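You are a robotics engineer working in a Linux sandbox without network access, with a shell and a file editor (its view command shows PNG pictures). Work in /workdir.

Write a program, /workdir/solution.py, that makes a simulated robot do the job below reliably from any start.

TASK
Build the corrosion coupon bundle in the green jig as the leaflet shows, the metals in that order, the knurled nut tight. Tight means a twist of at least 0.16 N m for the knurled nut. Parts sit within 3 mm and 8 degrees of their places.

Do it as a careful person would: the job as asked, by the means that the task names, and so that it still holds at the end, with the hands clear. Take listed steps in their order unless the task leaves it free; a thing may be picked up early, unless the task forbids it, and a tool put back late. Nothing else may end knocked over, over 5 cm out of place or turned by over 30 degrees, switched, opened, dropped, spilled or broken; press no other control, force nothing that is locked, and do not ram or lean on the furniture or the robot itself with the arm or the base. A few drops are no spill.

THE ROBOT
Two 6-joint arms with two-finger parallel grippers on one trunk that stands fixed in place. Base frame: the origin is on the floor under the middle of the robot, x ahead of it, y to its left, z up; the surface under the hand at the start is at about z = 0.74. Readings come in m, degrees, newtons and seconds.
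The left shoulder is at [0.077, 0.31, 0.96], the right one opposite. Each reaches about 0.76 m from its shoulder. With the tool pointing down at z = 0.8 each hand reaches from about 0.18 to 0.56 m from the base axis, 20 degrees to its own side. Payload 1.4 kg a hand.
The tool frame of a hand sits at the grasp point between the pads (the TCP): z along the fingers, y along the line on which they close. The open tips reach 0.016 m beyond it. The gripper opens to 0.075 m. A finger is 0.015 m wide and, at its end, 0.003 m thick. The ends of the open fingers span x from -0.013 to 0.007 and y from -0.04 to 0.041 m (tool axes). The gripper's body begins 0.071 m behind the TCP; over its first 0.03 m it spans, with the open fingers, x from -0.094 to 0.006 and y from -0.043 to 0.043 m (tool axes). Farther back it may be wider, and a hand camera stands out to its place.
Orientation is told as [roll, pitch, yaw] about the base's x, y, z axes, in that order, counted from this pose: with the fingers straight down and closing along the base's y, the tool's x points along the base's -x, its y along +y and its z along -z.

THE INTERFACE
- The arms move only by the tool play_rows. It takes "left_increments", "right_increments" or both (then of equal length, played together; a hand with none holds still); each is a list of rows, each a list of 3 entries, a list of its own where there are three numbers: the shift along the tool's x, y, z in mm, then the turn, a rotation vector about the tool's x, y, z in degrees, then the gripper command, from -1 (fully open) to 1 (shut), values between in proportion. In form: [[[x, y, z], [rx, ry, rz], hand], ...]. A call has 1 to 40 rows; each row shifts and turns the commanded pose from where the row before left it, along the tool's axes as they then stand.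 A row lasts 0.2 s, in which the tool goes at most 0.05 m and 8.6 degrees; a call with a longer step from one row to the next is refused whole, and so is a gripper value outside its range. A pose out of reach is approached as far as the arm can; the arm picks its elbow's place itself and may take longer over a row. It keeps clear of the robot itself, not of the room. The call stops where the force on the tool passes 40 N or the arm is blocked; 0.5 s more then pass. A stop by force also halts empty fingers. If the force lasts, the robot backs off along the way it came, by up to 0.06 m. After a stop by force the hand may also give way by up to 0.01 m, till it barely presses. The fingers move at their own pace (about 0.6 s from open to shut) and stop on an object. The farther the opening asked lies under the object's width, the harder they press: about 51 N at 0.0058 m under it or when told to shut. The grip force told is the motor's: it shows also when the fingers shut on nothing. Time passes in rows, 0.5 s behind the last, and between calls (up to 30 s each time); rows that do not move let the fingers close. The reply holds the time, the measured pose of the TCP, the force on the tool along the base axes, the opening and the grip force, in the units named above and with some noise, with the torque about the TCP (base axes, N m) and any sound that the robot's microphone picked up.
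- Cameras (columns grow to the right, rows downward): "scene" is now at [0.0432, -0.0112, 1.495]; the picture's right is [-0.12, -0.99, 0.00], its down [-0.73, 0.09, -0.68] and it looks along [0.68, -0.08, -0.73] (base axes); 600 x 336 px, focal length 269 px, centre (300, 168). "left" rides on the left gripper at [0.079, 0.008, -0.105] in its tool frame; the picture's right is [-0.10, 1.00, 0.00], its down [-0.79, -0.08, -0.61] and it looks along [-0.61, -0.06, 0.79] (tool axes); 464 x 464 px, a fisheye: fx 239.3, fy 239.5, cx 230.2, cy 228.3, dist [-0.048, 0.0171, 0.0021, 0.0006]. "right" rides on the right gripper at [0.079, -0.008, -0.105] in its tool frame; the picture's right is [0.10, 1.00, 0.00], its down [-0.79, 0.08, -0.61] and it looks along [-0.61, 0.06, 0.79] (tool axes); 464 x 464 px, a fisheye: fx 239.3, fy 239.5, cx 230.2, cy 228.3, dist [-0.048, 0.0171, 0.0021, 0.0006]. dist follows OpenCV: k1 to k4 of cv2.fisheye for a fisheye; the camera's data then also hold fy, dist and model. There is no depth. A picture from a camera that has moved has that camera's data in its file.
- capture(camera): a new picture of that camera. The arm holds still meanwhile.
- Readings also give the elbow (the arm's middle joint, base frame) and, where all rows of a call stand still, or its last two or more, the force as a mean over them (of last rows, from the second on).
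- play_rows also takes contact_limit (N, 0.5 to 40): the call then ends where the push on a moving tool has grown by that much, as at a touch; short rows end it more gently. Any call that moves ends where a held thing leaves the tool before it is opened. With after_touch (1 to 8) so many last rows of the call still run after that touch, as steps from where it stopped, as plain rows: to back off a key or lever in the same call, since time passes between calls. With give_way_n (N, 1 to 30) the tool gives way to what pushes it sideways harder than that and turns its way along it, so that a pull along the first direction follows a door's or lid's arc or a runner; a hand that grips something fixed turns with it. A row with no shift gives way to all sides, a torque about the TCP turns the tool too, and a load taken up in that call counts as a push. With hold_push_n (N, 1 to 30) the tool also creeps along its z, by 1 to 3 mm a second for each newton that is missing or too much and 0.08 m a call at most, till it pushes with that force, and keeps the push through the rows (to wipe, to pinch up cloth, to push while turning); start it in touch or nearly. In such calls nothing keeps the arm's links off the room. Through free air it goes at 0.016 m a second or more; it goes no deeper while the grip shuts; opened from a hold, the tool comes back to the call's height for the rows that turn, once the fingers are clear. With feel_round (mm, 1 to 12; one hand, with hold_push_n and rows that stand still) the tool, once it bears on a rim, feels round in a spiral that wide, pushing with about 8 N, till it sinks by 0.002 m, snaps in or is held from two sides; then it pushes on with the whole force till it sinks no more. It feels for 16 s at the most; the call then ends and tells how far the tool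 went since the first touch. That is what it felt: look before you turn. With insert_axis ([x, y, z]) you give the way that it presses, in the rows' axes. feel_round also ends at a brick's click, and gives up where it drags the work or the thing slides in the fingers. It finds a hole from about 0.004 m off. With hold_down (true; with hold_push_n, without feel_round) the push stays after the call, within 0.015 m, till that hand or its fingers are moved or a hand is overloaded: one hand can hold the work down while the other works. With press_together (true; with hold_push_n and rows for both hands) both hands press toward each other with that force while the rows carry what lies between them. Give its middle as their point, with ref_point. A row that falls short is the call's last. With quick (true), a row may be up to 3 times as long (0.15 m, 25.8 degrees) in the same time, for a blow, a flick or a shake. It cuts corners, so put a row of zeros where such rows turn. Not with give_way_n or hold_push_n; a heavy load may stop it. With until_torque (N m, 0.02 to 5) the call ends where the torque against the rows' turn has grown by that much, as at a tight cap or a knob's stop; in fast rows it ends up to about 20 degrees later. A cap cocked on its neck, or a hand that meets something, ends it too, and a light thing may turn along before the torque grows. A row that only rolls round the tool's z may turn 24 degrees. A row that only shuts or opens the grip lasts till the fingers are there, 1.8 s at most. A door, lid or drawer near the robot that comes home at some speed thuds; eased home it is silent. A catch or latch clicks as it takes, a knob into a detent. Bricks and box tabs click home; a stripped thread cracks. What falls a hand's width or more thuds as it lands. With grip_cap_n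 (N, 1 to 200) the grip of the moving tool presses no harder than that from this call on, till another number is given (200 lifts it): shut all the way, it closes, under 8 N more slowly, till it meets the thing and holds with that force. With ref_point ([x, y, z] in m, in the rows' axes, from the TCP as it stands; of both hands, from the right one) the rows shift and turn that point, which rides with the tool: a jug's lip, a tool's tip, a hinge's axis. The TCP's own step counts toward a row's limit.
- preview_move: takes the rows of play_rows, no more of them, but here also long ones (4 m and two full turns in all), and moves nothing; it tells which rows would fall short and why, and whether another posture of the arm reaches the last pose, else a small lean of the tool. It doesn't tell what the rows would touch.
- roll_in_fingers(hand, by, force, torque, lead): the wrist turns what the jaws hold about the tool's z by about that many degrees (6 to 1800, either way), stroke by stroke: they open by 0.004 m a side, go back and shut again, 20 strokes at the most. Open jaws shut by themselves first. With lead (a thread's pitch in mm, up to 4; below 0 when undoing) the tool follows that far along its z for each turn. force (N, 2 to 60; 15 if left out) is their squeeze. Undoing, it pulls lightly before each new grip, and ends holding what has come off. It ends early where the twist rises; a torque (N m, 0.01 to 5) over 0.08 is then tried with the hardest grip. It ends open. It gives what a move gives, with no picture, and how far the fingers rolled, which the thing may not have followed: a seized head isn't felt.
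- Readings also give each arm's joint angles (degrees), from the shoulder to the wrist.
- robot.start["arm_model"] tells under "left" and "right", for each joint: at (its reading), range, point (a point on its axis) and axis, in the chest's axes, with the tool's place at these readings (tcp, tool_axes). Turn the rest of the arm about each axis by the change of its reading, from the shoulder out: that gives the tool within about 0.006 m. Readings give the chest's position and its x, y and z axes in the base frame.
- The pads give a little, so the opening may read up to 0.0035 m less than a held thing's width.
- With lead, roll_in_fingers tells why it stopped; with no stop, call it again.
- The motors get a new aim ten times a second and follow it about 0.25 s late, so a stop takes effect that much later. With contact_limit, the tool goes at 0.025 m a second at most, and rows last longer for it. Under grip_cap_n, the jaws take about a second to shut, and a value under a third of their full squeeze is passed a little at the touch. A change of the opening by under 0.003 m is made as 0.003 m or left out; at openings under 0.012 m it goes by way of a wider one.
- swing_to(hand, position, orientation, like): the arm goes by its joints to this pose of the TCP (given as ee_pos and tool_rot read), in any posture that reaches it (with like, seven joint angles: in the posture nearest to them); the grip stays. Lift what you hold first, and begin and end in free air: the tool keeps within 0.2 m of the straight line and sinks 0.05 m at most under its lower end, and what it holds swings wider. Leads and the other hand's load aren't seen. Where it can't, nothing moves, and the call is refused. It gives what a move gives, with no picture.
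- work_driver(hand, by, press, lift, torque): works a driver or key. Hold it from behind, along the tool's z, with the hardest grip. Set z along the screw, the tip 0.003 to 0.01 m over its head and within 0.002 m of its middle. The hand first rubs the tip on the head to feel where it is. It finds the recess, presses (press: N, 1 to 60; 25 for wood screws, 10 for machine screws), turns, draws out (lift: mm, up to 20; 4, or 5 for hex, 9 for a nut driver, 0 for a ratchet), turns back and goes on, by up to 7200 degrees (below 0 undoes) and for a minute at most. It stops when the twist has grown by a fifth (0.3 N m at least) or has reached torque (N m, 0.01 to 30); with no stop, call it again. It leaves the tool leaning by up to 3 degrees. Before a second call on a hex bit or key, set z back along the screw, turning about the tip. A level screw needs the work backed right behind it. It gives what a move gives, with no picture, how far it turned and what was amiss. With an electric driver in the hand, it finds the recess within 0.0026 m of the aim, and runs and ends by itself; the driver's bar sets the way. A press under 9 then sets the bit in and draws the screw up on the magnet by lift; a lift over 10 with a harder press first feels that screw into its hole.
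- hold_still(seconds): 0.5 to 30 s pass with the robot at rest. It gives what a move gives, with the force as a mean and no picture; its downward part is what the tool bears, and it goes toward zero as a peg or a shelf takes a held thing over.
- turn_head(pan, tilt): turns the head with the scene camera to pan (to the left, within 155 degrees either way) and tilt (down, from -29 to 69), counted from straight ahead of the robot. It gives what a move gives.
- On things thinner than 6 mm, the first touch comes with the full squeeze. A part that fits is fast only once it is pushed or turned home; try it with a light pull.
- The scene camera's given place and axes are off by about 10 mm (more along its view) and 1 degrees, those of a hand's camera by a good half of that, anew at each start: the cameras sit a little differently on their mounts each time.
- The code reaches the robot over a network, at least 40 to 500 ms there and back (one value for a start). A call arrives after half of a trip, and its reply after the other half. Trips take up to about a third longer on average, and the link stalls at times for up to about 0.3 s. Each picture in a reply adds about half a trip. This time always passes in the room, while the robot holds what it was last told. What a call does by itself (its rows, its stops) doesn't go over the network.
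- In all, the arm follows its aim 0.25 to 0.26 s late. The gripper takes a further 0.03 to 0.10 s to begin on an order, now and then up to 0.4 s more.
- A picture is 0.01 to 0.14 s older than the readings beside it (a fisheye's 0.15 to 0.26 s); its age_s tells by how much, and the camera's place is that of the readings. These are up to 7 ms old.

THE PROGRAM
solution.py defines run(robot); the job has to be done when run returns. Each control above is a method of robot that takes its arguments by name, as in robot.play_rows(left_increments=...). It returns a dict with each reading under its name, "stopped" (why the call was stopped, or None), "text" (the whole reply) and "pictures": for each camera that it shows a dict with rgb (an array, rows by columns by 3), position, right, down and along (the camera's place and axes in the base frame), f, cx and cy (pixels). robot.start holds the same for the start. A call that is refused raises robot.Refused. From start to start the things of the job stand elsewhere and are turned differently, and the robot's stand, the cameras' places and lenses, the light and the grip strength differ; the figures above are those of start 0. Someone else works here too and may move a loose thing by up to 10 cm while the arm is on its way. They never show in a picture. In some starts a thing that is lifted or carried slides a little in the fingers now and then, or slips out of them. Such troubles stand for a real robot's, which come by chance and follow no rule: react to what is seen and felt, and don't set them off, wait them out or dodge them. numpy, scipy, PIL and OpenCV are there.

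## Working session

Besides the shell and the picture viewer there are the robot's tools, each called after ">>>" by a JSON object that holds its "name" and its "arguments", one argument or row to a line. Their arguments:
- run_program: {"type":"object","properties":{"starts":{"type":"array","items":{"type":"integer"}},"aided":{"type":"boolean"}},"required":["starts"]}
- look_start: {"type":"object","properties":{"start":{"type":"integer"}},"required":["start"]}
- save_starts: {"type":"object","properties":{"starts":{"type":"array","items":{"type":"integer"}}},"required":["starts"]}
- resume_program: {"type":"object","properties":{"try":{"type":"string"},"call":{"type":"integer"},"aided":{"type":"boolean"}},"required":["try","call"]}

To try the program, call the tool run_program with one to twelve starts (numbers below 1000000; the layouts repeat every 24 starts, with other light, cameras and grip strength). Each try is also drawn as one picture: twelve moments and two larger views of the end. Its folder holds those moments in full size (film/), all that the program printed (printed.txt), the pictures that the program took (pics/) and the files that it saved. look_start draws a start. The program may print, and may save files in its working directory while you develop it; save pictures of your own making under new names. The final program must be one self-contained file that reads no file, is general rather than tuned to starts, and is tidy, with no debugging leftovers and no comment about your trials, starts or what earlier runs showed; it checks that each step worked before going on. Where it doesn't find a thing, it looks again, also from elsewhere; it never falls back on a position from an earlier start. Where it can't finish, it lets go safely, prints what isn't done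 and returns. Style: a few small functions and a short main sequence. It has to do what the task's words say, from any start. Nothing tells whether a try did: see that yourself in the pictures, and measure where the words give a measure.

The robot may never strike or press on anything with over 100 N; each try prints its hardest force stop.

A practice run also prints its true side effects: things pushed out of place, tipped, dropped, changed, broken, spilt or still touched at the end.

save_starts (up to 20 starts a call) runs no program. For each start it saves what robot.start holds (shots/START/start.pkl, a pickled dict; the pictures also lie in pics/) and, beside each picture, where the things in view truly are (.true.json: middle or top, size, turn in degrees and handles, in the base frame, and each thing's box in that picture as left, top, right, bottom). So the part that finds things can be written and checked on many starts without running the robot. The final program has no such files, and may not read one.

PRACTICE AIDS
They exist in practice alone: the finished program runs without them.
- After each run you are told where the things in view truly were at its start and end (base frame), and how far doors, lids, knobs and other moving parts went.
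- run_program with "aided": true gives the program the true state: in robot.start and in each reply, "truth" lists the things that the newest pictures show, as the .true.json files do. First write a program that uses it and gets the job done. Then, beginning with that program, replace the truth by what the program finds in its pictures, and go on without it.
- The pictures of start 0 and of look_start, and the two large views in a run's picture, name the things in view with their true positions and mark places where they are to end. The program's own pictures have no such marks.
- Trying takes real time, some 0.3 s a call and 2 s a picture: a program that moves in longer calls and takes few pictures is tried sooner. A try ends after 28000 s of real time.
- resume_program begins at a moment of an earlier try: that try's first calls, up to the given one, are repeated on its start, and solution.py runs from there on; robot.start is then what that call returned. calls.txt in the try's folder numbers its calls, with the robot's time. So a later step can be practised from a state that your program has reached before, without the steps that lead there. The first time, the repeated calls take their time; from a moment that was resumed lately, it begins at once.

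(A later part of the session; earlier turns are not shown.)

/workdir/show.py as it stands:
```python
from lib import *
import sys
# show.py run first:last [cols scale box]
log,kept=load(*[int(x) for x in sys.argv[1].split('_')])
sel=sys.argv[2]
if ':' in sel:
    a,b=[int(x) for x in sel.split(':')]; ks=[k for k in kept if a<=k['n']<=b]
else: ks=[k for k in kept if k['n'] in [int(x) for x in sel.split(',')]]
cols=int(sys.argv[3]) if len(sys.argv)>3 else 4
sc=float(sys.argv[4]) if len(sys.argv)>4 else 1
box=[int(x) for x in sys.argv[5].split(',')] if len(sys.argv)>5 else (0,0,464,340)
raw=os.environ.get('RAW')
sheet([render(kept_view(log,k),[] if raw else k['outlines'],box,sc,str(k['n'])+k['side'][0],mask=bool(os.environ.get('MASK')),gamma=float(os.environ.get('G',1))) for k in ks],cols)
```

>>> {"name": "run_program", "arguments": {
  "starts": [96,102,118,124,138,130,137,139,143,131,121,123],
  "aided": true
}}

```text
start 96: the program ran to its end; ended at 1303 s after 590 calls; force stops 0; side effects: none; picture: runs/031_start96/film.png
truly, at the start (base frame, m): tie rod middle [0.511, -0.175, 0.79], turned -90.0 degrees; end plate middle [0.511, -0.235, 0.766], turned 0.0 degrees; copper coupon middle [0.511, 0.185, 0.766], turned 0.0 degrees; spacer middle [0.444, -0.38, 0.744], turned -129.0 degrees; lead coupon middle [0.511, 0.069, 0.766], turned 0.0 degrees; spacer middle [0.42, -0.276, 0.744], turned -74.0 degrees; brass coupon middle [0.511, 0.301, 0.766], turned 0.0 degrees; iron coupon middle [0.511, 0.127, 0.766], turned 0.0 degrees; spacer middle [0.409, -0.002, 0.744], turned -167.0 degrees; aluminium coupon middle [0.511, 0.243, 0.766], turned 0.0 degrees; end plate middle [0.511, -0.293, 0.766], turned 0.0 degrees; knurled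 nut middle [0.591, -0.136, 0.746], turned -152.0 degrees
truly, at the end (base frame, m): tie rod middle [0.505, -0.05, 0.795], turned -94.0 degrees; end plate middle [0.505, -0.05, 0.762], turned -89.0 degrees; copper coupon middle [0.505, -0.051, 0.773], turned 91.0 degrees; lead coupon middle [0.505, -0.05, 0.784], turned 91.0 degrees; brass coupon middle [0.505, -0.05, 0.795], turned 91.0 degrees; spacer middle [0.505, -0.05, 0.811], turned 129.0 degrees; iron coupon middle [0.505, -0.05, 0.806], turned 91.0 degrees; aluminium coupon middle [0.505, -0.05, 0.817], turned 91.0 degrees; end plate middle [0.505, -0.05, 0.828], turned -88.0 degrees; knurled nut middle [0.505, -0.05, 0.837], turned -125.0 degrees
The bundle is built and the nut is tight.
calls 591 real s 2713 cpu 178

start 102: the program ran to its end; ended at 1497 s after 693 calls; force stops 0; side effects: none; picture: runs/031_start102/film.png
truly, at the start (base frame, m): tie rod middle [0.511, -0.225, 0.79], turned -90.0 degrees; end plate middle [0.511, -0.285, 0.766], turned 0.0 degrees; copper coupon middle [0.511, 0.135, 0.766], turned 0.0 degrees; lead coupon middle [0.511, 0.019, 0.766], turned 0.0 degrees; brass coupon middle [0.511, 0.251, 0.766], turned 0.0 degrees; spacer middle [0.35, 0.166, 0.744], turned -149.0 degrees; iron coupon middle [0.511, 0.077, 0.766], turned 0.0 degrees; aluminium coupon middle [0.511, 0.193, 0.766], turned 0.0 degrees; spacer middle [0.403, -0.082, 0.744], turned 175.0 degrees; end plate middle [0.511, -0.343, 0.766], turned 0.0 degrees; knurled nut middle [0.447, -0.494, 0.746], turned -168.0 degrees
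truly, at the end (base frame, m): end plate middle [0.505, -0.1, 0.762], turned -91.0 degrees; copper coupon middle [0.505, -0.1, 0.773], turned 90.0 degrees; lead coupon middle [0.505, -0.1, 0.784], turned 91.0 degrees; spacer middle [0.505, -0.1, 0.823], turned 58.0 degrees; brass coupon middle [0.505, -0.1, 0.795], turned 91.0 degrees; iron coupon middle [0.505, -0.1, 0.806], turned 91.0 degrees; aluminium coupon middle [0.505, -0.1, 0.817], turned 92.0 degrees; end plate middle [0.504, -0.1, 0.828], turned 93.0 degrees; knurled nut middle [0.505, -0.1, 0.837], turned -149.0 degrees
The bundle is built and the nut is tight.
calls 694 real s 3136 cpu 257

start 118: the program ran to its end; ended at 1399 s after 645 calls; force stops 0; side effects: none; picture: runs/031_start118/film.png
truly, at the start (base frame, m): tie rod middle [0.511, -0.125, 0.79], turned -90.0 degrees; end plate middle [0.511, -0.185, 0.766], turned 0.0 degrees; spacer middle [0.397, -0.027, 0.744], turned 78.0 degrees; copper coupon middle [0.511, 0.235, 0.766], turned 0.0 degrees; lead coupon middle [0.511, 0.119, 0.766], turned 0.0 degrees; brass coupon middle [0.511, 0.351, 0.766], turned 0.0 degrees; spacer middle [0.571, 0.407, 0.744], turned -69.0 degrees; iron coupon middle [0.511, 0.177, 0.766], turned 0.0 degrees; aluminium coupon middle [0.511, 0.293, 0.766], turned 0.0 degrees; spacer middle [0.349, 0.237, 0.744], turned 17.0 degrees; end plate middle [0.511, -0.243, 0.766], turned 0.0 degrees; knurled nut middle [0.61, -0.259, 0.746], turned -18.0 degrees
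truly, at the end (base frame, m): tie rod middle [0.505, 0.0, 0.795], turned -93.0 degrees; end plate middle [0.505, 0.0, 0.762], turned -90.0 degrees; copper coupon middle [0.505, 0.0, 0.773], turned 89.0 degrees; lead coupon middle [0.505, 0.0, 0.784], turned 90.0 degrees; spacer middle [0.505, 0.0, 0.823], turned 29.0 degrees; brass coupon middle [0.505, 0.0, 0.795], turned -92.0 degrees; iron coupon middle [0.505, 0.0, 0.806], turned 88.0 degrees; aluminium coupon middle [0.505, 0.0, 0.817], turned 89.0 degrees; end plate middle [0.505, 0.0, 0.828], turned -91.0 degrees; knurled nut middle [0.505, 0.0, 0.837], turned 17.0 degrees
The bundle is built and the nut is tight.
calls 646 real s 3261 cpu 323

start 124: the program ran to its end; ended at 1415 s after 664 calls; force stops 0; side effects: none; picture: runs/031_start124/film.png
truly, at the start (base frame, m): tie rod middle [0.511, -0.075, 0.79], turned -90.0 degrees; end plate middle [0.511, -0.135, 0.766], turned 0.0 degrees; spacer middle [0.64, 0.167, 0.744], turned -108.0 degrees; copper coupon middle [0.511, 0.285, 0.766], turned 0.0 degrees; spacer middle [0.428, 0.1, 0.744], turned -83.0 degrees; lead coupon middle [0.511, 0.169, 0.766], turned 0.0 degrees; spacer middle [0.413, -0.262, 0.744], turned 125.0 degrees; brass coupon middle [0.511, 0.401, 0.766], turned 0.0 degrees; spacer middle [0.64, 0.216, 0.744], turned 166.0 degrees; iron coupon middle [0.511, 0.227, 0.766], turned 0.0 degrees; spacer middle [0.425, 0.329, 0.744], turned -1.0 degrees; aluminium coupon middle [0.511, 0.343, 0.766], turned 0.0 degrees; end plate middle [0.511, -0.193, 0.766], turned 0.0 degrees; knurled nut middle [0.572, -0.011, 0.746], turned -122.0 degrees
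truly, at the end (base frame, m): end plate middle [0.505, 0.05, 0.762], turned -89.0 degrees; copper coupon middle [0.505, 0.05, 0.773], turned 91.0 degrees; lead coupon middle [0.505, 0.05, 0.784], turned 91.0 degrees; brass coupon middle [0.505, 0.05, 0.795], turned -88.0 degrees; iron coupon middle [0.505, 0.05, 0.806], turned 92.0 degrees; aluminium coupon middle [0.505, 0.05, 0.817], turned -88.0 degrees; end plate middle [0.505, 0.05, 0.828], turned -88.0 degrees; knurled nut middle [0.505, 0.05, 0.837], turned -26.0 degrees
The bundle is built and the nut is tight.
calls 665 real s 3184 cpu 233

start 138: the program ran to its end; ended at 1683 s after 688 calls; force stops 0; side effects: none; picture: runs/031_start138/film.png
truly, at the start (base frame, m): tie rod middle [0.511, -0.225, 0.79], turned -90.0 degrees; end plate middle [0.511, -0.285, 0.766], turned 0.0 degrees; spacer middle [0.374, -0.198, 0.744], turned -134.0 degrees; copper coupon middle [0.511, 0.135, 0.766], turned 0.0 degrees; spacer middle [0.456, -0.041, 0.744], turned -50.0 degrees; lead coupon middle [0.511, 0.019, 0.766], turned 0.0 degrees; brass coupon middle [0.511, 0.251, 0.766], turned 0.0 degrees; spacer middle [0.41, 0.173, 0.744], turned -11.0 degrees; iron coupon middle [0.511, 0.077, 0.766], turned 0.0 degrees; aluminium coupon middle [0.511, 0.193, 0.766], turned 0.0 degrees; end plate middle [0.511, -0.343, 0.766], turned 0.0 degrees; knurled nut middle [0.362, -0.292, 0.746], turned -27.0 degrees
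truly, at the end (base frame, m): end plate middle [0.505, -0.1, 0.762], turned -89.0 degrees; copper coupon middle [0.505, -0.1, 0.773], turned 91.0 degrees; lead coupon middle [0.505, -0.1, 0.784], turned 91.0 degrees; brass coupon middle [0.505, -0.1, 0.795], turned 92.0 degrees; iron coupon middle [0.505, -0.1, 0.806], turned 92.0 degrees; aluminium coupon middle [0.505, -0.1, 0.817], turned 92.0 degrees; end plate middle [0.505, -0.1, 0.828], turned 92.0 degrees; knurled nut middle [0.505, -0.1, 0.837], turned 12.0 degrees
The bundle is built and the nut is tight.
calls 689 real s 3324 cpu 392

start 130: the program ran to its end; ended at 1425 s after 632 calls; force stops 0; side effects: none; picture: runs/031_start130/film.png
truly, at the start (base frame, m): tie rod middle [0.511, -0.125, 0.79], turned -90.0 degrees; end plate middle [0.511, -0.185, 0.766], turned 0.0 degrees; copper coupon middle [0.511, 0.235, 0.766], turned 0.0 degrees; lead coupon middle [0.511, 0.119, 0.766], turned 0.0 degrees; brass coupon middle [0.511, 0.351, 0.766], turned 0.0 degrees; iron coupon middle [0.511, 0.177, 0.766], turned 0.0 degrees; spacer middle [0.456, 0.437, 0.744], turned -172.0 degrees; aluminium coupon middle [0.511, 0.293, 0.766], turned 0.0 degrees; spacer middle [0.414, 0.1, 0.744], turned -60.0 degrees; end plate middle [0.511, -0.243, 0.766], turned 0.0 degrees; knurled nut middle [0.665, -0.093, 0.746], turned 21.0 degrees
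truly, at the end (base frame, m): end plate middle [0.504, 0.0, 0.762], turned -88.0 degrees; copper coupon middle [0.505, 0.0, 0.773], turned 93.0 degrees; lead coupon middle [0.505, 0.0, 0.784], turned 92.0 degrees; brass coupon middle [0.505, 0.0, 0.795], turned -88.0 degrees; iron coupon middle [0.505, 0.0, 0.806], turned 92.0 degrees; aluminium coupon middle [0.505, 0.0, 0.817], turned 93.0 degrees; end plate middle [0.505, 0.0, 0.828], turned -88.0 degrees; knurled nut middle [0.505, 0.0, 0.837], turned 36.0 degrees
The bundle is built and the nut is tight.
calls 633 real s 3365 cpu 210

start 137: the program ran to its end; ended at 2057 s after 875 calls; force stops 0; side effects: none; picture: runs/031_start137/film.png
truly, at the start (base frame, m): tie rod middle [0.511, -0.175, 0.79], turned -90.0 degrees; end plate middle [0.511, -0.235, 0.766], turned 0.0 degrees; copper coupon middle [0.511, 0.185, 0.766], turned 0.0 degrees; spacer middle [0.402, -0.436, 0.744], turned -86.0 degrees; lead coupon middle [0.511, 0.069, 0.766], turned 0.0 degrees; spacer middle [0.334, -0.023, 0.744], turned -111.0 degrees; brass coupon middle [0.511, 0.301, 0.766], turned 0.0 degrees; iron coupon middle [0.511, 0.127, 0.766], turned 0.0 degrees; aluminium coupon middle [0.511, 0.243, 0.766], turned 0.0 degrees; end plate middle [0.511, -0.293, 0.766], turned 0.0 degrees; knurled nut middle [0.597, -0.285, 0.746], turned 174.0 degrees
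truly, at the end (base frame, m): tie rod middle [0.505, -0.05, 0.795], turned -87.0 degrees; end plate middle [0.505, -0.05, 0.762], turned -90.0 degrees; spacer middle [0.505, -0.05, 0.823], turned -111.0 degrees; copper coupon middle [0.505, -0.05, 0.773], turned 91.0 degrees; lead coupon middle [0.505, -0.05, 0.784], turned 91.0 degrees; brass coupon middle [0.505, -0.05, 0.795], turned -88.0 degrees; iron coupon middle [0.505, -0.05, 0.806], turned 92.0 degrees; aluminium coupon middle [0.505, -0.05, 0.817], turned 91.0 degrees; end plate middle [0.504, -0.05, 0.828], turned -89.0 degrees; knurled nut middle [0.505, -0.05, 0.837], turned -144.0 degrees
The bundle is built and the nut is tight.
calls 876 real s 4162 cpu 629

start 139: the program ran to its end; ended at 1322 s after 636 calls; force stops 0; side effects: none; picture: runs/031_start139/film.png
truly, at the start (base frame, m): tie rod middle [0.511, -0.275, 0.79], turned -90.0 degrees; end plate middle [0.511, -0.335, 0.766], turned 0.0 degrees; spacer middle [0.622, -0.541, 0.744], turned -86.0 degrees; copper coupon middle [0.511, 0.085, 0.766], turned 0.0 degrees; lead coupon middle [0.511, -0.031, 0.766], turned 0.0 degrees; spacer middle [0.469, -0.082, 0.744], turned 55.0 degrees; brass coupon middle [0.511, 0.201, 0.766], turned 0.0 degrees; iron coupon middle [0.511, 0.027, 0.766], turned 0.0 degrees; spacer middle [0.406, -0.103, 0.744], turned 44.0 degrees; aluminium coupon middle [0.511, 0.143, 0.766], turned 0.0 degrees; spacer middle [0.373, 0.22, 0.744], turned -78.0 degrees; end plate middle [0.511, -0.393, 0.766], turned 0.0 degrees
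truly, at the end (base frame, m): tie rod middle [0.505, -0.15, 0.795], turned -94.0 degrees; end plate middle [0.505, -0.15, 0.762], turned 90.0 degrees; copper coupon middle [0.505, -0.15, 0.773], turned 91.0 degrees; lead coupon middle [0.505, -0.15, 0.784], turned -89.0 degrees; brass coupon middle [0.505, -0.15, 0.795], turned 92.0 degrees; iron coupon middle [0.505, -0.15, 0.806], turned -88.0 degrees; aluminium coupon middle [0.505, -0.15, 0.817], turned 92.0 degrees; end plate middle [0.505, -0.15, 0.828], turned 92.0 degrees; knurled nut middle [0.505, -0.15, 0.837], turned 61.0 degrees
The bundle is built and the nut is tight.
calls 637 real s 2830 cpu 302

start 143: the program ran to its end; ended at 2006 s after 927 calls; force stops 0; side effects: none; picture: runs/031_start143/film.png
truly, at the start (base frame, m): tie rod middle [0.511, -0.275, 0.79], turned -90.0 degrees; end plate middle [0.511, -0.335, 0.766], turned 0.0 degrees; spacer middle [0.433, -0.423, 0.744], turned 92.0 degrees; copper coupon middle [0.511, 0.085, 0.766], turned 0.0 degrees; lead coupon middle [0.511, -0.031, 0.766], turned 0.0 degrees; brass coupon middle [0.511, 0.201, 0.766], turned 0.0 degrees; iron coupon middle [0.511, 0.027, 0.766], turned 0.0 degrees; spacer middle [0.337, -0.067, 0.744], turned 178.0 degrees; aluminium coupon middle [0.511, 0.143, 0.766], turned 0.0 degrees; end plate middle [0.511, -0.393, 0.766], turned 0.0 degrees; knurled nut middle [0.44, -0.577, 0.746], turned 20.0 degrees
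truly, at the end (base frame, m): 
Not done: no knurled nut was found where the fingers can take it. Built in so far: tie rod, end plate, spacer, copper coupon, spacer, lead coupon, spacer, brass coupon, spacer, iron coupon, spacer, aluminium coupon, spacer, end plate.
calls 928 real s 3039 cpu 612

start 131: the program ran to its end; ended at 1693 s after 712 calls; force stops 0; side effects: none; picture: runs/031_start131/film.png
truly, at the start (base frame, m): tie rod middle [0.511, -0.175, 0.79], turned -90.0 degrees; end plate middle [0.511, -0.235, 0.766], turned 0.0 degrees; copper coupon middle [0.511, 0.185, 0.766], turned 0.0 degrees; spacer middle [0.407, -0.445, 0.744], turned -162.0 degrees; lead coupon middle [0.511, 0.069, 0.766], turned 0.0 degrees; brass coupon middle [0.511, 0.301, 0.766], turned 0.0 degrees; spacer middle [0.361, 0.288, 0.744], turned -102.0 degrees; iron coupon middle [0.511, 0.127, 0.766], turned 0.0 degrees; aluminium coupon middle [0.511, 0.243, 0.766], turned 0.0 degrees; end plate middle [0.511, -0.293, 0.766], turned 0.0 degrees; knurled nut middle [0.357, -0.339, 0.746], turned 143.0 degrees
truly, at the end (base frame, m): tie rod middle [0.505, -0.05, 0.795], turned 26.0 degrees; end plate middle [0.505, -0.05, 0.762], turned -89.0 degrees; copper coupon middle [0.505, -0.05, 0.773], turned 91.0 degrees; lead coupon middle [0.505, -0.05, 0.784], turned 90.0 degrees; brass coupon middle [0.505, -0.05, 0.795], turned -89.0 degrees; iron coupon middle [0.505, -0.05, 0.806], turned 91.0 degrees; aluminium coupon middle [0.505, -0.05, 0.817], turned 91.0 degrees; end plate middle [0.505, -0.05, 0.828], turned -89.0 degrees; knurled nut middle [0.505, -0.05, 0.837], turned 176.0 degrees
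The bundle is built and the nut is tight.
calls 713 real s 3354 cpu 291

start 121: the program ran to its end; ended at 1224 s after 569 calls; force stops 0; side effects: none; picture: runs/031_start121/film.png
truly, at the start (base frame, m): tie rod middle [0.511, -0.125, 0.79], turned -90.0 degrees; end plate middle [0.511, -0.185, 0.766], turned 0.0 degrees; copper coupon middle [0.511, 0.235, 0.766], turned 0.0 degrees; spacer middle [0.521, -0.468, 0.744], turned 165.0 degrees; lead coupon middle [0.511, 0.119, 0.766], turned 0.0 degrees; spacer middle [0.427, -0.085, 0.744], turned 135.0 degrees; brass coupon middle [0.511, 0.351, 0.766], turned 0.0 degrees; iron coupon middle [0.511, 0.177, 0.766], turned 0.0 degrees; spacer middle [0.41, 0.012, 0.744], turned 55.0 degrees; aluminium coupon middle [0.511, 0.293, 0.766], turned 0.0 degrees; end plate middle [0.511, -0.243, 0.766], turned 0.0 degrees; knurled nut middle [0.398, -0.283, 0.746], turned -117.0 degrees
truly, at the end (base frame, m): tie rod middle [0.505, 0.0, 0.795], turned -94.0 degrees; end plate middle [0.505, 0.0, 0.762], turned -89.0 degrees; copper coupon middle [0.505, 0.0, 0.773], turned 92.0 degrees; lead coupon middle [0.505, 0.0, 0.784], turned 93.0 degrees; brass coupon middle [0.505, 0.0, 0.795], turned -88.0 degrees; iron coupon middle [0.505, 0.0, 0.806], turned 92.0 degrees; aluminium coupon middle [0.505, 0.0, 0.817], turned 92.0 degrees; spacer middle [0.505, 0.0, 0.823], turned 27.0 degrees; end plate middle [0.505, 0.0, 0.828], turned -88.0 degrees; knurled nut middle [0.505, 0.0, 0.837], turned -82.0 degrees
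The bundle is built and the nut is tight.
calls 570 real s 3171 cpu 199

start 123: the program ran to its end; ended at 1259 s after 640 calls; force stops 1, the hardest at 46 N; side effects: none; picture: runs/031_start123/film.png
truly, at the start (base frame, m): tie rod middle [0.511, -0.075, 0.79], turned -90.0 degrees; end plate middle [0.511, -0.135, 0.766], turned 0.0 degrees; copper coupon middle [0.511, 0.285, 0.766], turned 0.0 degrees; spacer middle [0.463, 0.112, 0.744], turned -14.0 degrees; lead coupon middle [0.511, 0.169, 0.766], turned 0.0 degrees; spacer middle [0.365, -0.243, 0.744], turned -146.0 degrees; brass coupon middle [0.511, 0.401, 0.766], turned 0.0 degrees; spacer middle [0.415, 0.022, 0.744], turned 67.0 degrees; iron coupon middle [0.511, 0.227, 0.766], turned 0.0 degrees; spacer middle [0.363, 0.063, 0.744], turned 147.0 degrees; aluminium coupon middle [0.511, 0.343, 0.766], turned 0.0 degrees; spacer middle [0.39, 0.235, 0.744], turned 154.0 degrees; end plate middle [0.511, -0.193, 0.766], turned 0.0 degrees; knurled nut middle [0.3, -0.19, 0.746], turned -98.0 degrees
truly, at the end (base frame, m): end plate middle [0.505, 0.05, 0.762], turned -90.0 degrees; spacer middle [0.505, 0.05, 0.812], turned -111.0 degrees; copper coupon middle [0.505, 0.05, 0.773], turned 90.0 degrees; lead coupon middle [0.505, 0.05, 0.784], turned 91.0 degrees; brass coupon middle [0.505, 0.05, 0.795], turned -89.0 degrees; iron coupon middle [0.505, 0.05, 0.806], turned 91.0 degrees; aluminium coupon middle [0.391, 0.028, 0.742], turned -158.0 degrees; end plate middle [0.505, 0.05, 0.825], turned -89.0 degrees; knurled nut middle [0.505, 0.05, 0.837], turned -62.0 degrees
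The bundle is built and the nut is tight.
calls 641 real s 2722 cpu 170
```

```bash
cd /workdir && python st.py 31; echo; grep -v -E "^\[[0-9]+\] (locate|stock|fit)" runs/031_start123/notes.txt | awk '/PLAN alum/{p=1} p' | cut -c1-200 | head -90
```

```text
031_start102 strokes 20 k0 23 FERRY:copp[114] FERRY:lead[197] FERRY:bras[269] seat0.59spacer[341] FERRY:iron[341] FERRY:alum[410] DRAW:spac[456] FERRY:spac[476] twist0.29 top3
031_start118 strokes 23 k0 24 platex3[103] DRAW:spac[300] FERRY:spac[319] DRAW:spac[394] FERRY:spac[414] spacerx3[473] twist0.27 top-1
031_start121 strokes 22 k0 26 FERRY:spac[353] twist0.27 top2
031_start123 strokes 20 k0 22 GONE:spac[94] FOUND:spac[125] seat0.58spacer[314] BROKEN[403] platex5[429] seat0.4plate[432] seat0.59spacer[457] twist0.28 top1
031_start124 strokes 20 k0 32 seat0.56spacer[314] FERRY:spac[339] LOST:knur[435] FOUND:knur[467] FERRY:knur[467] twist0.29 top2
031_start130 strokes 24 k0 27 FERRY:spac[352] seat0.59spacer[406] FERRY:knur[442] twist0.30 top2
031_start131 strokes 20 k0 30 LOST:tie[61] FOUND:tie[93] FERRY:tie[93] DRAW:spac[440] FERRY:spac[461] GONE:knur[530] FOUND:knur[562] twist0.27 top0
031_start137 strokes 23 k0 30 LOST:spac[96] FOUND:spac[128] FERRY:spac[128] FOUND:spac[188] FERRY:spac[188] FERRY:spac[209] GONE:spac[214] FOUND:spac[245] FERRY:spac[245] GONE:spac[268] FOUND:spac[300] FERRY:spac[300] FERRY:spac[481] FERRY:spac[548] DRAW:spac[620] FERRY:spac[642] twist0.27 top1
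031_start138 strokes 20 k0 24 FERRY:copp[110] FERRY:lead[176] FERRY:bras[245] FERRY:iron[315] FERRY:spac[363] FERRY:alum[411] DRAW:spac[453] DRAW:spac[470] FERRY:spac[488] twist0.27 top2
031_start139 strokes 20 k0 24 FERRY:copp[110] FERRY:bras[226] platex3[332] FERRY:spac[335] FERRY:alum[385] FERRY:spac[433] twist0.27 top6
031_start143 strokes -2 k0 -2 FERRY:copp[107] FERRY:bras[222] LOST:bras[254] FOUND:bras[286] LOST:bras[297] FOUND:bras[329] FERRY:spac[405] FERRY:alum[453] FERRY:spac[500] seat0.24knurled[609] FOUND:knur[641] FERRY:knur[641] seat0.18knurled[680] FOUND:knur[784] FERRY:knur[784] GONE:knur[786] FOUND:knur[890] FERRY:knur[890] GONE:knur[892] TROUBLE:no[924]
031_start96 strokes 21 k0 24 FERRY:spac[293] FERRY:spac[374] twist0.29 top-0
tie [(0, 10), (1, 2)]
plate [(0, 73), (1, 7), (2, 1), (3, 2), (5, 1)]
spacer [(0, 66), (1, 4), (2, 1), (3, 1)]
knurled [(0, 10), (1, 1), (2, 2)]

[367] PLAN aluminium coupon [  6. 293.  24.] left 121 lean/yaw/end [12. 90.  0.] 51 False
[372] hover [ 0.8 -1.5 -1.5  3.3 -6.5 -2.4]
[374] gripped 49.5 2.6 [  6.6 288.   21.2] [  6.  293.5  23.4]
[375] hold 0.62 [ 1.2  0.  13.2] true-est alumi [ 0.4 -0.5  0.6] tilt 0
[378] hold 0.51 [ 1.1  0.  13.1] true-est alumi [0.2 0.  0.2] tilt 9
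[380] hold 0.58 [ 0.9  0.  13.1] true-est alumi [0.1 0.2 0.8] tilt 4
[380] over [-1.2  3.9  3.7] [  5.3 -22.7   4.3]
[382] hold 0.56 [ 0.9  0.  13.1] true-est alumi [-0.1  0.1  0.2] tilt 5
[382] over [-3.1  2.   6.3] [ -6.3 -18.   -0.5]
[384] hold 0.8 [ 1.   0.  13.1] true-est alumi [-0.8  0.3 -0.2] tilt 5
[384] over [-3.3  1.8  4.7] [-12.1 -20.6  -4.7]
[385] entered 0 [-6.7  3.4  0. ] 2.3
[386] hold 0.71 [ 0.6  0.  13.7] true-est alumi [-0.7 -0.5  1.7] tilt 6
[386] BLOCKED [-6.5  3.6 -0.2]
[388] hold 0.62 [ 0.5  0.  13.7] true-est alumi [0.3 0.1 0.4] tilt 6
[388] over [-12.5   5.   11.1] [-4.2 -3.7  4.8]
[390] hold 0.67 [ 0.5  0.  13.7] true-est alumi [ 0.3 -0.1  1. ] tilt 6
[390] over [-10.5   6.2  11.5] [-6.2 -4.8 -1.4]
[392] hold 0.69 [ 0.5  0.1 13.7] true-est alumi [0.1 0.2 0.6] tilt 7
[392] over [-13.3   6.9   7.9] [ 0.7  1.1 -1.3]
[393] entered 1 [-7.3  4.2  0.4] 2.8
[394] hold 0.66 [ 0.2  0.1 14.2] true-est alumi [-1.1  0.3  1.8] tilt 6
[394] BLOCKED [-7.   3.7 -0.3]
[396] hold 0.69 [ 0.2  0.1 14.2] true-est alumi [-0.5 -0.1  1.2] tilt 6
[396] over [-8.6  5.2  2.3] [-7.2 -9.3 -0.7]
[398] hold 0.5 [ 0.2  0.1 14.2] true-est alumi [-0.8 -0.4  1.8] tilt 6
[398] over [-11.3   6.5  15.7] [ -5.5 -14.7  -4.1]
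[400] hold 0.63 [ 0.2  0.1 14.2] true-est alumi [-0.4 -0.5  0.9] tilt 7
[400] over [-16.8   9.6   9.6] [0.7 9.7 3.3]
[401] entered 2 [-8.6  3.3  0.4] 0.0
[402] hold 0.76 [-0.5  0.1 15.3] true-est alumi [-1.3 -0.8  2.4] tilt 7
[402] BLOCKED [-7.9  3.8  0.1]
[403] BROKEN OFF stopped in row 7 (left hand): the force on the tool passed its limit at 46 N (the readings are from after the stop); the commanded pose is now the measured one [-32.6  14.  100. ] [29
[405] hold 0.62 [-1.8  0.1 15.4] true-est alumi [ 0.8 -1.5  5.5] tilt 15
[407] hold 0.48 [-1.7  0.1 15.4] true-est alumi [-0.8 -0.2  5.6] tilt 29
[407] over [-13.6   6.2   2.9] [ 2.7 -6.7  5.6]
[409] hold 0.44 [-1.7  0.1 15.4] true-est alumi [-1.8  0.1  5.3] tilt 29
[409] over [-12.6   6.9  14.3] [-5.4 -8.  -4.2]
[411] hold 0.53 [-1.7  0.1 15.4] true-est alumi [-1.5  0.2  5.6] tilt 29
[411] over [-10.8   5.8   1.9] [ -8.6 -11.7   4.8]
[412] entered 3 [-7.7  4.6  3.9] 1.1
[413] hold 0.43 [-3.1  0.1 17.9] true-est alumi [-3.2 -0.3  7.4] tilt 30
[413] BLOCKED [-6.2  4.2  1.1]
[415] hold 0.46 [-3.1  0.1 17.9] true-est alumi [-2.8 -0.2  8.6] tilt 29
[415] over [-8.6  6.1  1.9] [ -8.2 -12.1   1.6]
[417] hold 0.51 [-3.1  0.1 17.9] true-est alumi [-2.8 -0.7  7.9] tilt 29
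[417] over [-10.6   4.7   1.6] [-6.4 -7.3 -4.9]
[419] hold 0.46 [-3.3  0.1 17.9] true-est alumi [-2.8 -0.1  8.2] tilt 29
[419] over [-9.5  7.1  2.3] [ -6.1 -14.3  -3.6]
[420] entered 4 [-8.6  4.8  2.7] 0.0
[421] hold 0.41 [-4.4  0.1 20.1] true-est alumi [-4.4  0.1  9.7] tilt 29
[421] BLOCKED [-7.   4.9  0.8]
[423] hold 0.43 [-4.5  0.1 20.1] true-est alumi [-3.7 -0.7  9.7] tilt 28
[423] over [-14.7   8.7  -5.2] [ 5.7 11.9  1.7]
[425] hold 0.48 [-4.8  0.2 20.1] true-est alumi [-4.9 -0.4 10. ] tilt 29
[425] over [-11.4   6.4  16.5] [-12.  -18.3   0.5]
[427] hold 0.4 [-4.7  0.1 20.1] true-est alumi [-5.3  0.   9.5] tilt 29
[427] over [-8.1  4.   4. ] [-12.7 -22.2   2.8]
[428] entered 5 [-10.3   6.8  -7.3] 0.3
[429] lowered [-8.8  6.  87.2] -0.5 75 2.3
[432] SEATED aluminium coupon 0.4 true-est space [ 0.8  1.2 -6.9] tilt 0
[432] CHECKPOINT 820
[432] PLAN spacer [-42.2  62.5   0.5] left 43 lean/yaw/end [ 33. -60.   0.] 14 True
[436] hover [ 0.4  0.3  0.1  4.7  1.3 -0.9]
[440] gripped 12.7 7.6 [-41.7  63.9   0. ] [-41.7  62.6   0.4]
[441] hold 0.7 [ 4.6  0.  16.9] true-est space [-1.2  1.   0.3] tilt 0
[444] hold 0.62 [ 4.3  0.  17. ] true-est space [-1.   0.4 -0.5] tilt 0
[446] hold 0.62 [ 4.2  0.1 17.2] true-est space [-0.2  0.1 -0.4] tilt 1
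[446] over [-2.9  0.1  7.4] [ 1.9  3.7 -1.8]
[448] hold 0.68 [ 4.3  0.1 17.1] true-est space [-0.2 -0.1  0.2] tilt 1
[448] over [1.2 0.3 3.7] [-1.3 -3.7 -0.3]
[450] hold 0.65 [ 4.3  0.1 17.1] true-est space [ 0.  -0.5  0.3] tilt 1
[450] over [-0.1  0.7  5.7] [-0.1  2.2  0.8]
[453] entered 0 [-0.1 -0.6 -5.6] 1.5
[454] lowered [ 0.2  0.2 80.6] -0.6 78 2.1
[457] SEATED spacer 0.59 true-est space [ 2.5  0.1 -1.6] tilt 0
[457] CHECKPOINT 864
[457] PLAN end plate [   6. -243.   24.] right 136 lean/yaw/end [27. 90.  0.] 51 False
[462] hover [ 2.1 -3.8 -1.3 -3.9  1.4 -2.5]
[464] hover [-0.1 -1.3 -0.5 -0.4 -3.  -0.5]
[466] gripped 49.5 2.2 [   6.5 -247.    21.1] [   5.8 -241.8   23.2]
[467] hold 0.89 [ 1.  -0.  14.3] true-est end p [-0.4 -0.6  0.9] tilt 0
[470] hold 0.87 [ 0.9 -0.1 14.4] true-est end p [-1.2 -0.3 -0.2] tilt 0
[472] hold 0.86 [ 0.9 -0.1 14.4] true-est end p [-1.1 -0.2 -0.1] tilt 1
[472] over [-0.2 -3.8  0.6] [-15.6  12.1  -7.7]
[474] hold 0.91 [ 0.9 -0.1 14.4] true-est end p [-0.4  0.4  0.3] tilt 1
[474] over [1.1 0.6 5.2] [-1.1  0.3  3.8]
[476] hold 0.87 [ 0.8 -0.1 14.4] true-est end p [-1.2  0.3  0.3] tilt 1
[476] over [-1.2 -1.3  3.1] [ 3.4  4.2 -0.8]
[481] entered 0 [ 4.3  2.6 -2. ] 5.7
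```

```bash
cd /workdir && grep -v -E "^\[[0-9]+\] (locate|stock|fit)" runs/031_start143/notes.txt | awk '/(PLAN|FERRY|DRAW) knur/{p=1} p' | cut -c1-220 | head -60
```

```text
[569] PLAN knurled nut [ -64.4 -427.9    0. ] right 7 lean/yaw/end [  6. -30.  15.] 26 True
[573] hover [ 1.5 -0.5 -3.7 -7.7  3.6 -1.7]
[578] gripped 25.0 7.2 [ -71.4 -425.1   -0. ] [ -65.6 -427.9   -0.1]
[579] hold 1.0 [-0.2  0.1 16.2] true-est knurl [0.4 1.4 1.4] tilt 0
[582] hold 0.27 [-1.3  0.1 16.3] true-est knurl [-1.9 -1.2 -6.2] tilt 1
[584] hold 0.34 [-1.3  0.2 16.3] true-est knurl [-2.1 -0.9 -5.8] tilt 1
[584] over [ 0.1 -2.2  6.3] [-14.4  -0.7 -11.2]
[586] hold 0.37 [-1.   0.2 16.3] true-est knurl [-1.8 -1.2 -6.3] tilt 1
[586] over [-0.2  0.3  0.8] [ 1.7 -0.1  1.5]
[588] entered 0 [ 0.2 -0.7 -0.1] 7.8
[589] hold 0.37 [-1.3  0.2 16.8] true-est knurl [-2.4 -0.9 -5.2] tilt 1
[589] BLOCKED [ 0.4 -0.1 -0.3]
[591] hold 0.32 [-1.4  0.2 16.8] true-est knurl [-1.6 -1.2 -5.5] tilt 1
[591] over [ 2.7 -0.8 11. ] [  0.4 -13.9  -0.2]
[593] hold 0.27 [-0.5  0.1 16.7] true-est knurl [-1.  -0.6 -5.4] tilt 7
[593] over [-6.1 -2.5  9.9] [-7.5 14.3  2.2]
[595] hold 0.29 [-0.4  0.2 16.7] true-est knurl [-0.7 -0.6 -5. ] tilt 8
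[595] over [ 0.7 -0.3 10.5] [ 4.9 -4.7  0.7]
[596] entered 1 [-3.5 -0.3  5.3] 29.7
[597] hold 0.63 [ 0.6  0.2 22.5] true-est knurl [-0.2 -0.5  1.2] tilt 10
[597] BLOCKED [-1.7  0.5  3.3]
[599] hold 0.29 [ 1.6  0.1 22.4] true-est knurl [ 1.6 -0.2  1.3] tilt 18
[599] over [-12.9  -1.9   1.2] [-7.5 44.3 -6.6]
[601] hold 0.37 [ 2.7  0.1 22.3] true-est knurl [2.5 0.3 0.6] tilt 30
[601] over [-3.7 -3.4 -5.1] [-11.2  24.    3.2]
[603] hold 0.28 [ 3.8  0.1 22.2] true-est knurl [4.  0.7 0.9] tilt 32
[603] over [ 6.2  2.4 -4.4] [  3.1 -18.3   2.3]
[606] entered 2 [-0.2 -0.8 -5.6] -1.6
[606] lowered [-0.2 -0.8 96.4] 1.1 96 -1.6
[609] SEATED knurled nut 0.24 true-est lead  [  7.2  34.2 -64. ] tilt 90
[641] NEIGHBOURS []
[641] STILL knurled nut 0.26
[641] SEARCH 0.21 [-48.  47.  33.] 0.12 [-50.  39.  23.] 0.04 [-20.  73.  11.] 0.03 [-29.  56.  35.]
[641] FOUND knurled nut [-47.7  47.1  33.1] axis [-97.  22.  -1.] true-est knurl [-0.3 -0.1 -1.1] tilt 90
[641] FERRY knurled nut [-41.4  45.6  33.1] right 32 lean/yaw/end [ 21.  -12.9   0. ] 26 False
[645] hover [ 2.9 -2.6 -2.2 -3.7 -5.8 -8.6]
[647] hover [ 0.4 -0.8 -0.1 -0.8  2.2 -0.7]
[649] gripped 22.9 1.9 [-53.   47.9  28. ] [-41.7  45.2  33. ]
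[654] put down [  1.    0.5  18.6 -13.5 -15.8  -5.7] 16.4 [ 31. -32.  90.]
[656] PLAN knurled nut [-128.2  134.9    0. ] right 6 lean/yaw/end [ 6. 45. 15.] 26 True
[660] hover [ -4.3   0.9 -12.5   9.9  20.  -21.1]
[662] hover [-0.7  0.5 -2.6  4.5  1.6  1. ]
[665] gripped 23.2 8.3 [-135.8   92.6    2. ] [-129.6   97.1    0.9]
[666] hold 1.0 [ 0.1 -0.1 16.2] 
[669] hold 0.97 [ 0.2 -0.1 16.2] 
[671] hold 1.0 [ 0.2 -0.1 16.2] 
[671] over [0.2 1.5 1.9] [14.8  4.3 -6.6]
[673] hold 1.0 [ 0.4 -0.1 16.2] 
[673] over [0.1 1.1 4.8] [ 2.1 -0.5 -4. ]
[677] entered 0 [ 0.4  0.1 -5.8] 0.1
[677] lowered [ 0.4  0.1 96.2] 1.3 96 0.1
[680] SEATED knurled nut 0.18 
[712] NEIGHBOURS []
[712] STILL knurled nut 0.22
[712] SEARCH 0.08 [-166.  189.   15.] 0.06 [-155.  175.   12.] 0.06 [-168.  191.   11.] 0.03 [-173.  147.   17.]
[784] NEIGHBOURS []
[784] STILL knurled nut 0.24
[784] SEARCH 0.07 [-174.  145.   14.] 0.06 [-172.  147.   15.] 0.06 [-168.  190.   13.] 0.05 [-166.  190.   10.]
[784] FOUND knurled nut [-174.2  145.3   14.4] axis [-78.  62.  -3.] 
[784] FERRY knurled nut [-169.1  141.3   14.5] right 36 lean/yaw/end [ 21.  -38.3   0. ] 26 False
```

View /workdir/runs/031_start143/film.png

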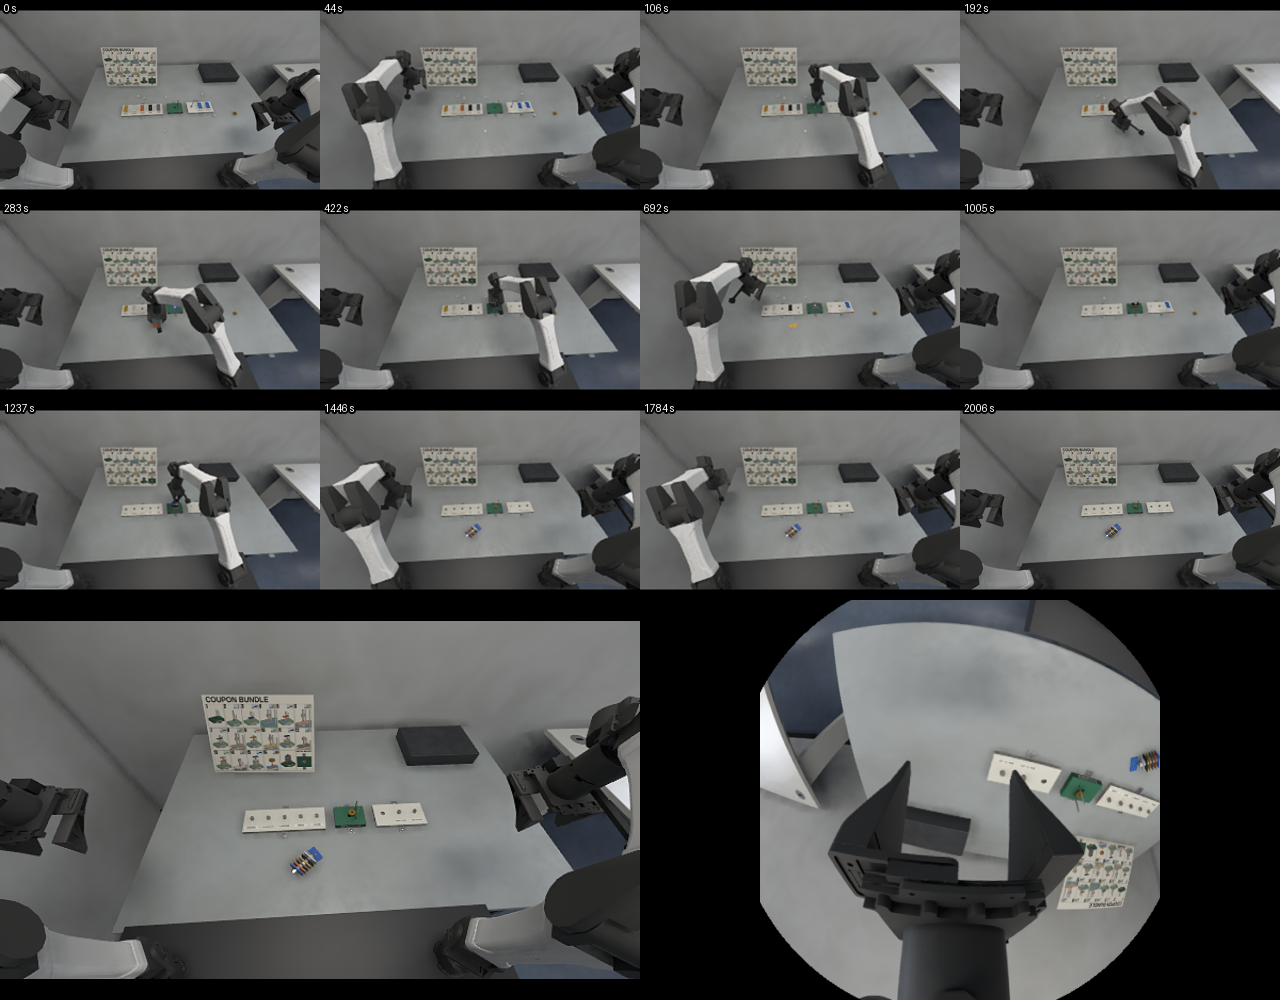

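```bash
cd /workdir && awk -F'[][]' '$2>=645 && $2<=684' runs/031_start143/notes.txt | cut -c1-200; OMP_NUM_THREADS=1 python show.py 31_143 579:684 6 0.46 0,0,464,400; cp v/a.png v/b.png
```

```text
[645] locate 0 0.83 191 [ 2.4 -1.2  1.4  1.6 -5.2 -5.2] [2.  2.  2.1] [0.2 0.2 0.3]
[645] fit knurled nut 0.94 [ 0.1  0.2  0.3 -0.5  0.1 -0. ]
[645] hover [ 2.9 -2.6 -2.2 -3.7 -5.8 -8.6]
[647] locate 0 0.81 193 [-0.1  0.4 -0.2  1.5 -1.8  0.6] [1.3 1.3 1.4] [0.2 0.2 0.3]
[647] fit knurled nut 0.91 [ 0.2 -0.  -0.   0.  -0.2  0.1]
[647] hover [ 0.4 -0.8 -0.1 -0.8  2.2 -0.7]
[649] gripped 22.9 1.9 [-53.   47.9  28. ] [-41.7  45.2  33. ]
[650] locate 0 0.9 167 [-0.1 -0.2  0.3 -0.2 -1.2  0.7] [1.5 1.5 1.5] [0.2 0.2 0.3]
[653] locate 0 0.95 271 [  2.3  -0.9   3.8  -0.  -22.3   3.8] [4.9 5.8 5.6] [0.1 0.2 0.4]
[654] put down [  1.    0.5  18.6 -13.5 -15.8  -5.7] 16.4 [ 31. -32.  90.]
[656] PLAN knurled nut [-128.2  134.9    0. ] right 6 lean/yaw/end [ 6. 45. 15.] 26 True
[658] locate 0 0.92 91 [ -1.6  -2.    1.2 -12.4  24.5   6.2] [3.5 3.4 3.4] [0.7 0.5 1.1]
[658] fit knurled nut 0.19 [-0.  -0.6 -0.1 -0.  -0.  -0. ]
[658] fit knurled nut 0.26 [ 1.   0.7 -0.5 -0.   0.   0. ]
[658] fit knurled nut 0.39 [ 0.1  0.6  0.5  0.   0.  -0. ]
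[658] fit knurled nut 0.97 [-3.1  0.8  0.5  0.   0.   0. ]
[660] locate 0 1.0 81 [-0.3  1.5 -0.   7.2 -9.7 -2.8] [2.5 2.3 2.5] [0.5 0.4 0.5]
[660] fit knurled nut 0.95 [-0.7  1.2 -0.6  0.   0.   0. ]
[660] fit knurled nut 0.95 [-0.6  0.1  0.7  0.   0.   0. ]
[660] fit knurled nut 0.95 [-0.2  0.1  0.5  0.   0.   0. ]
[660] fit knurled nut 0.95 [ 0.8 -0.1 -0.8  0.   0.   0. ]
[660] hover [ -4.3   0.9 -12.5   9.9  20.  -21.1]
[662] locate 0 0.98 105 [ 0.   0.2 -0.5  2.3 -4.8 -1.9] [1.8 1.6 1.7] [0.3 0.4 0.4]
[662] fit knurled nut 0.89 [-0.9 -0.   1.   0.   0.   0. ]
[662] fit knurled nut 0.89 [-0.8 -0.   0.7  0.   0.   0. ]
[662] fit knurled nut 0.89 [-0.8 -0.   1.   0.   0.   0. ]
[662] fit knurled nut 0.89 [ 0.2 -0.   0.1  0.   0.   0. ]
[662] hover [-0.7  0.5 -2.6  4.5  1.6  1. ]
[665] gripped 23.2 8.3 [-135.8   92.6    2. ] [-129.6   97.1    0.9]
[666] locate 0 0.98 85 [-0.1  1.2  0.8  4.6 -5.1  0.9] [1.6 1.5 1.6] [0.5 0.4 0.4]
[666] fit knurled nut 1.0 [-0.4 -0.  -0.   5.1  5.4 -0. ]
[666] hold 1.0 [ 0.1 -0.1 16.2] 
[669] locate 0 0.93 284 [ -0.2   0.5   1.2   2.4 -12.6  -1.6] [2.3 2.7 2.8] [0.4 0.1 0.2]
[669] fit knurled nut 0.97 [-0.1 -0.  -0.  -0.1  7.   0. ]
[669] hold 0.97 [ 0.2 -0.1 16.2] 
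[669] fit rod tip 0.42 [-0.8 -0.7 -0.  -0.6 -0.2 -0. ]
[671] locate 0 0.93 278 [-0.6 -1.  -1.1  0.7 -1.8 -1.9] [1.4 1.5 1.5] [0.3 0.1 0.2]
[671] fit knurled nut 1.0 [-0.1 -0.  -0.   2.8  5.6 -0. ]
[671] hold 1.0 [ 0.2 -0.1 16.2] 
[671] over [0.2 1.5 1.9] [14.8  4.3 -6.6]
[673] locate 0 0.91 282 [-0.5 -0.2 -0.3  2.3 -3.5  1.8] [1.3 1.3 1.3] [0.4 0.1 0.2]
[673] fit knurled nut 1.0 [-0.1 -0.  -0.   0.   5.7 -0. ]
[673] hold 1.0 [ 0.4 -0.1 16.2] 
[673] over [0.1 1.1 4.8] [ 2.1 -0.5 -4. ]
[677] entered 0 [ 0.4  0.1 -5.8] 0.1
[677] lowered [ 0.4  0.1 96.2] 1.3 96 0.1
[680] locate 0 0.92 284 [-0.4  0.9 -0.3  2.6 -7.8  2.7] [1.5 1.7 1.7] [0.4 0.1 0.2]
[680] fit knurled nut 0.18 [-0.  -0.2  0.  -0.  -0.1 -1. ]
[680] SEATED knurled nut 0.18 
```

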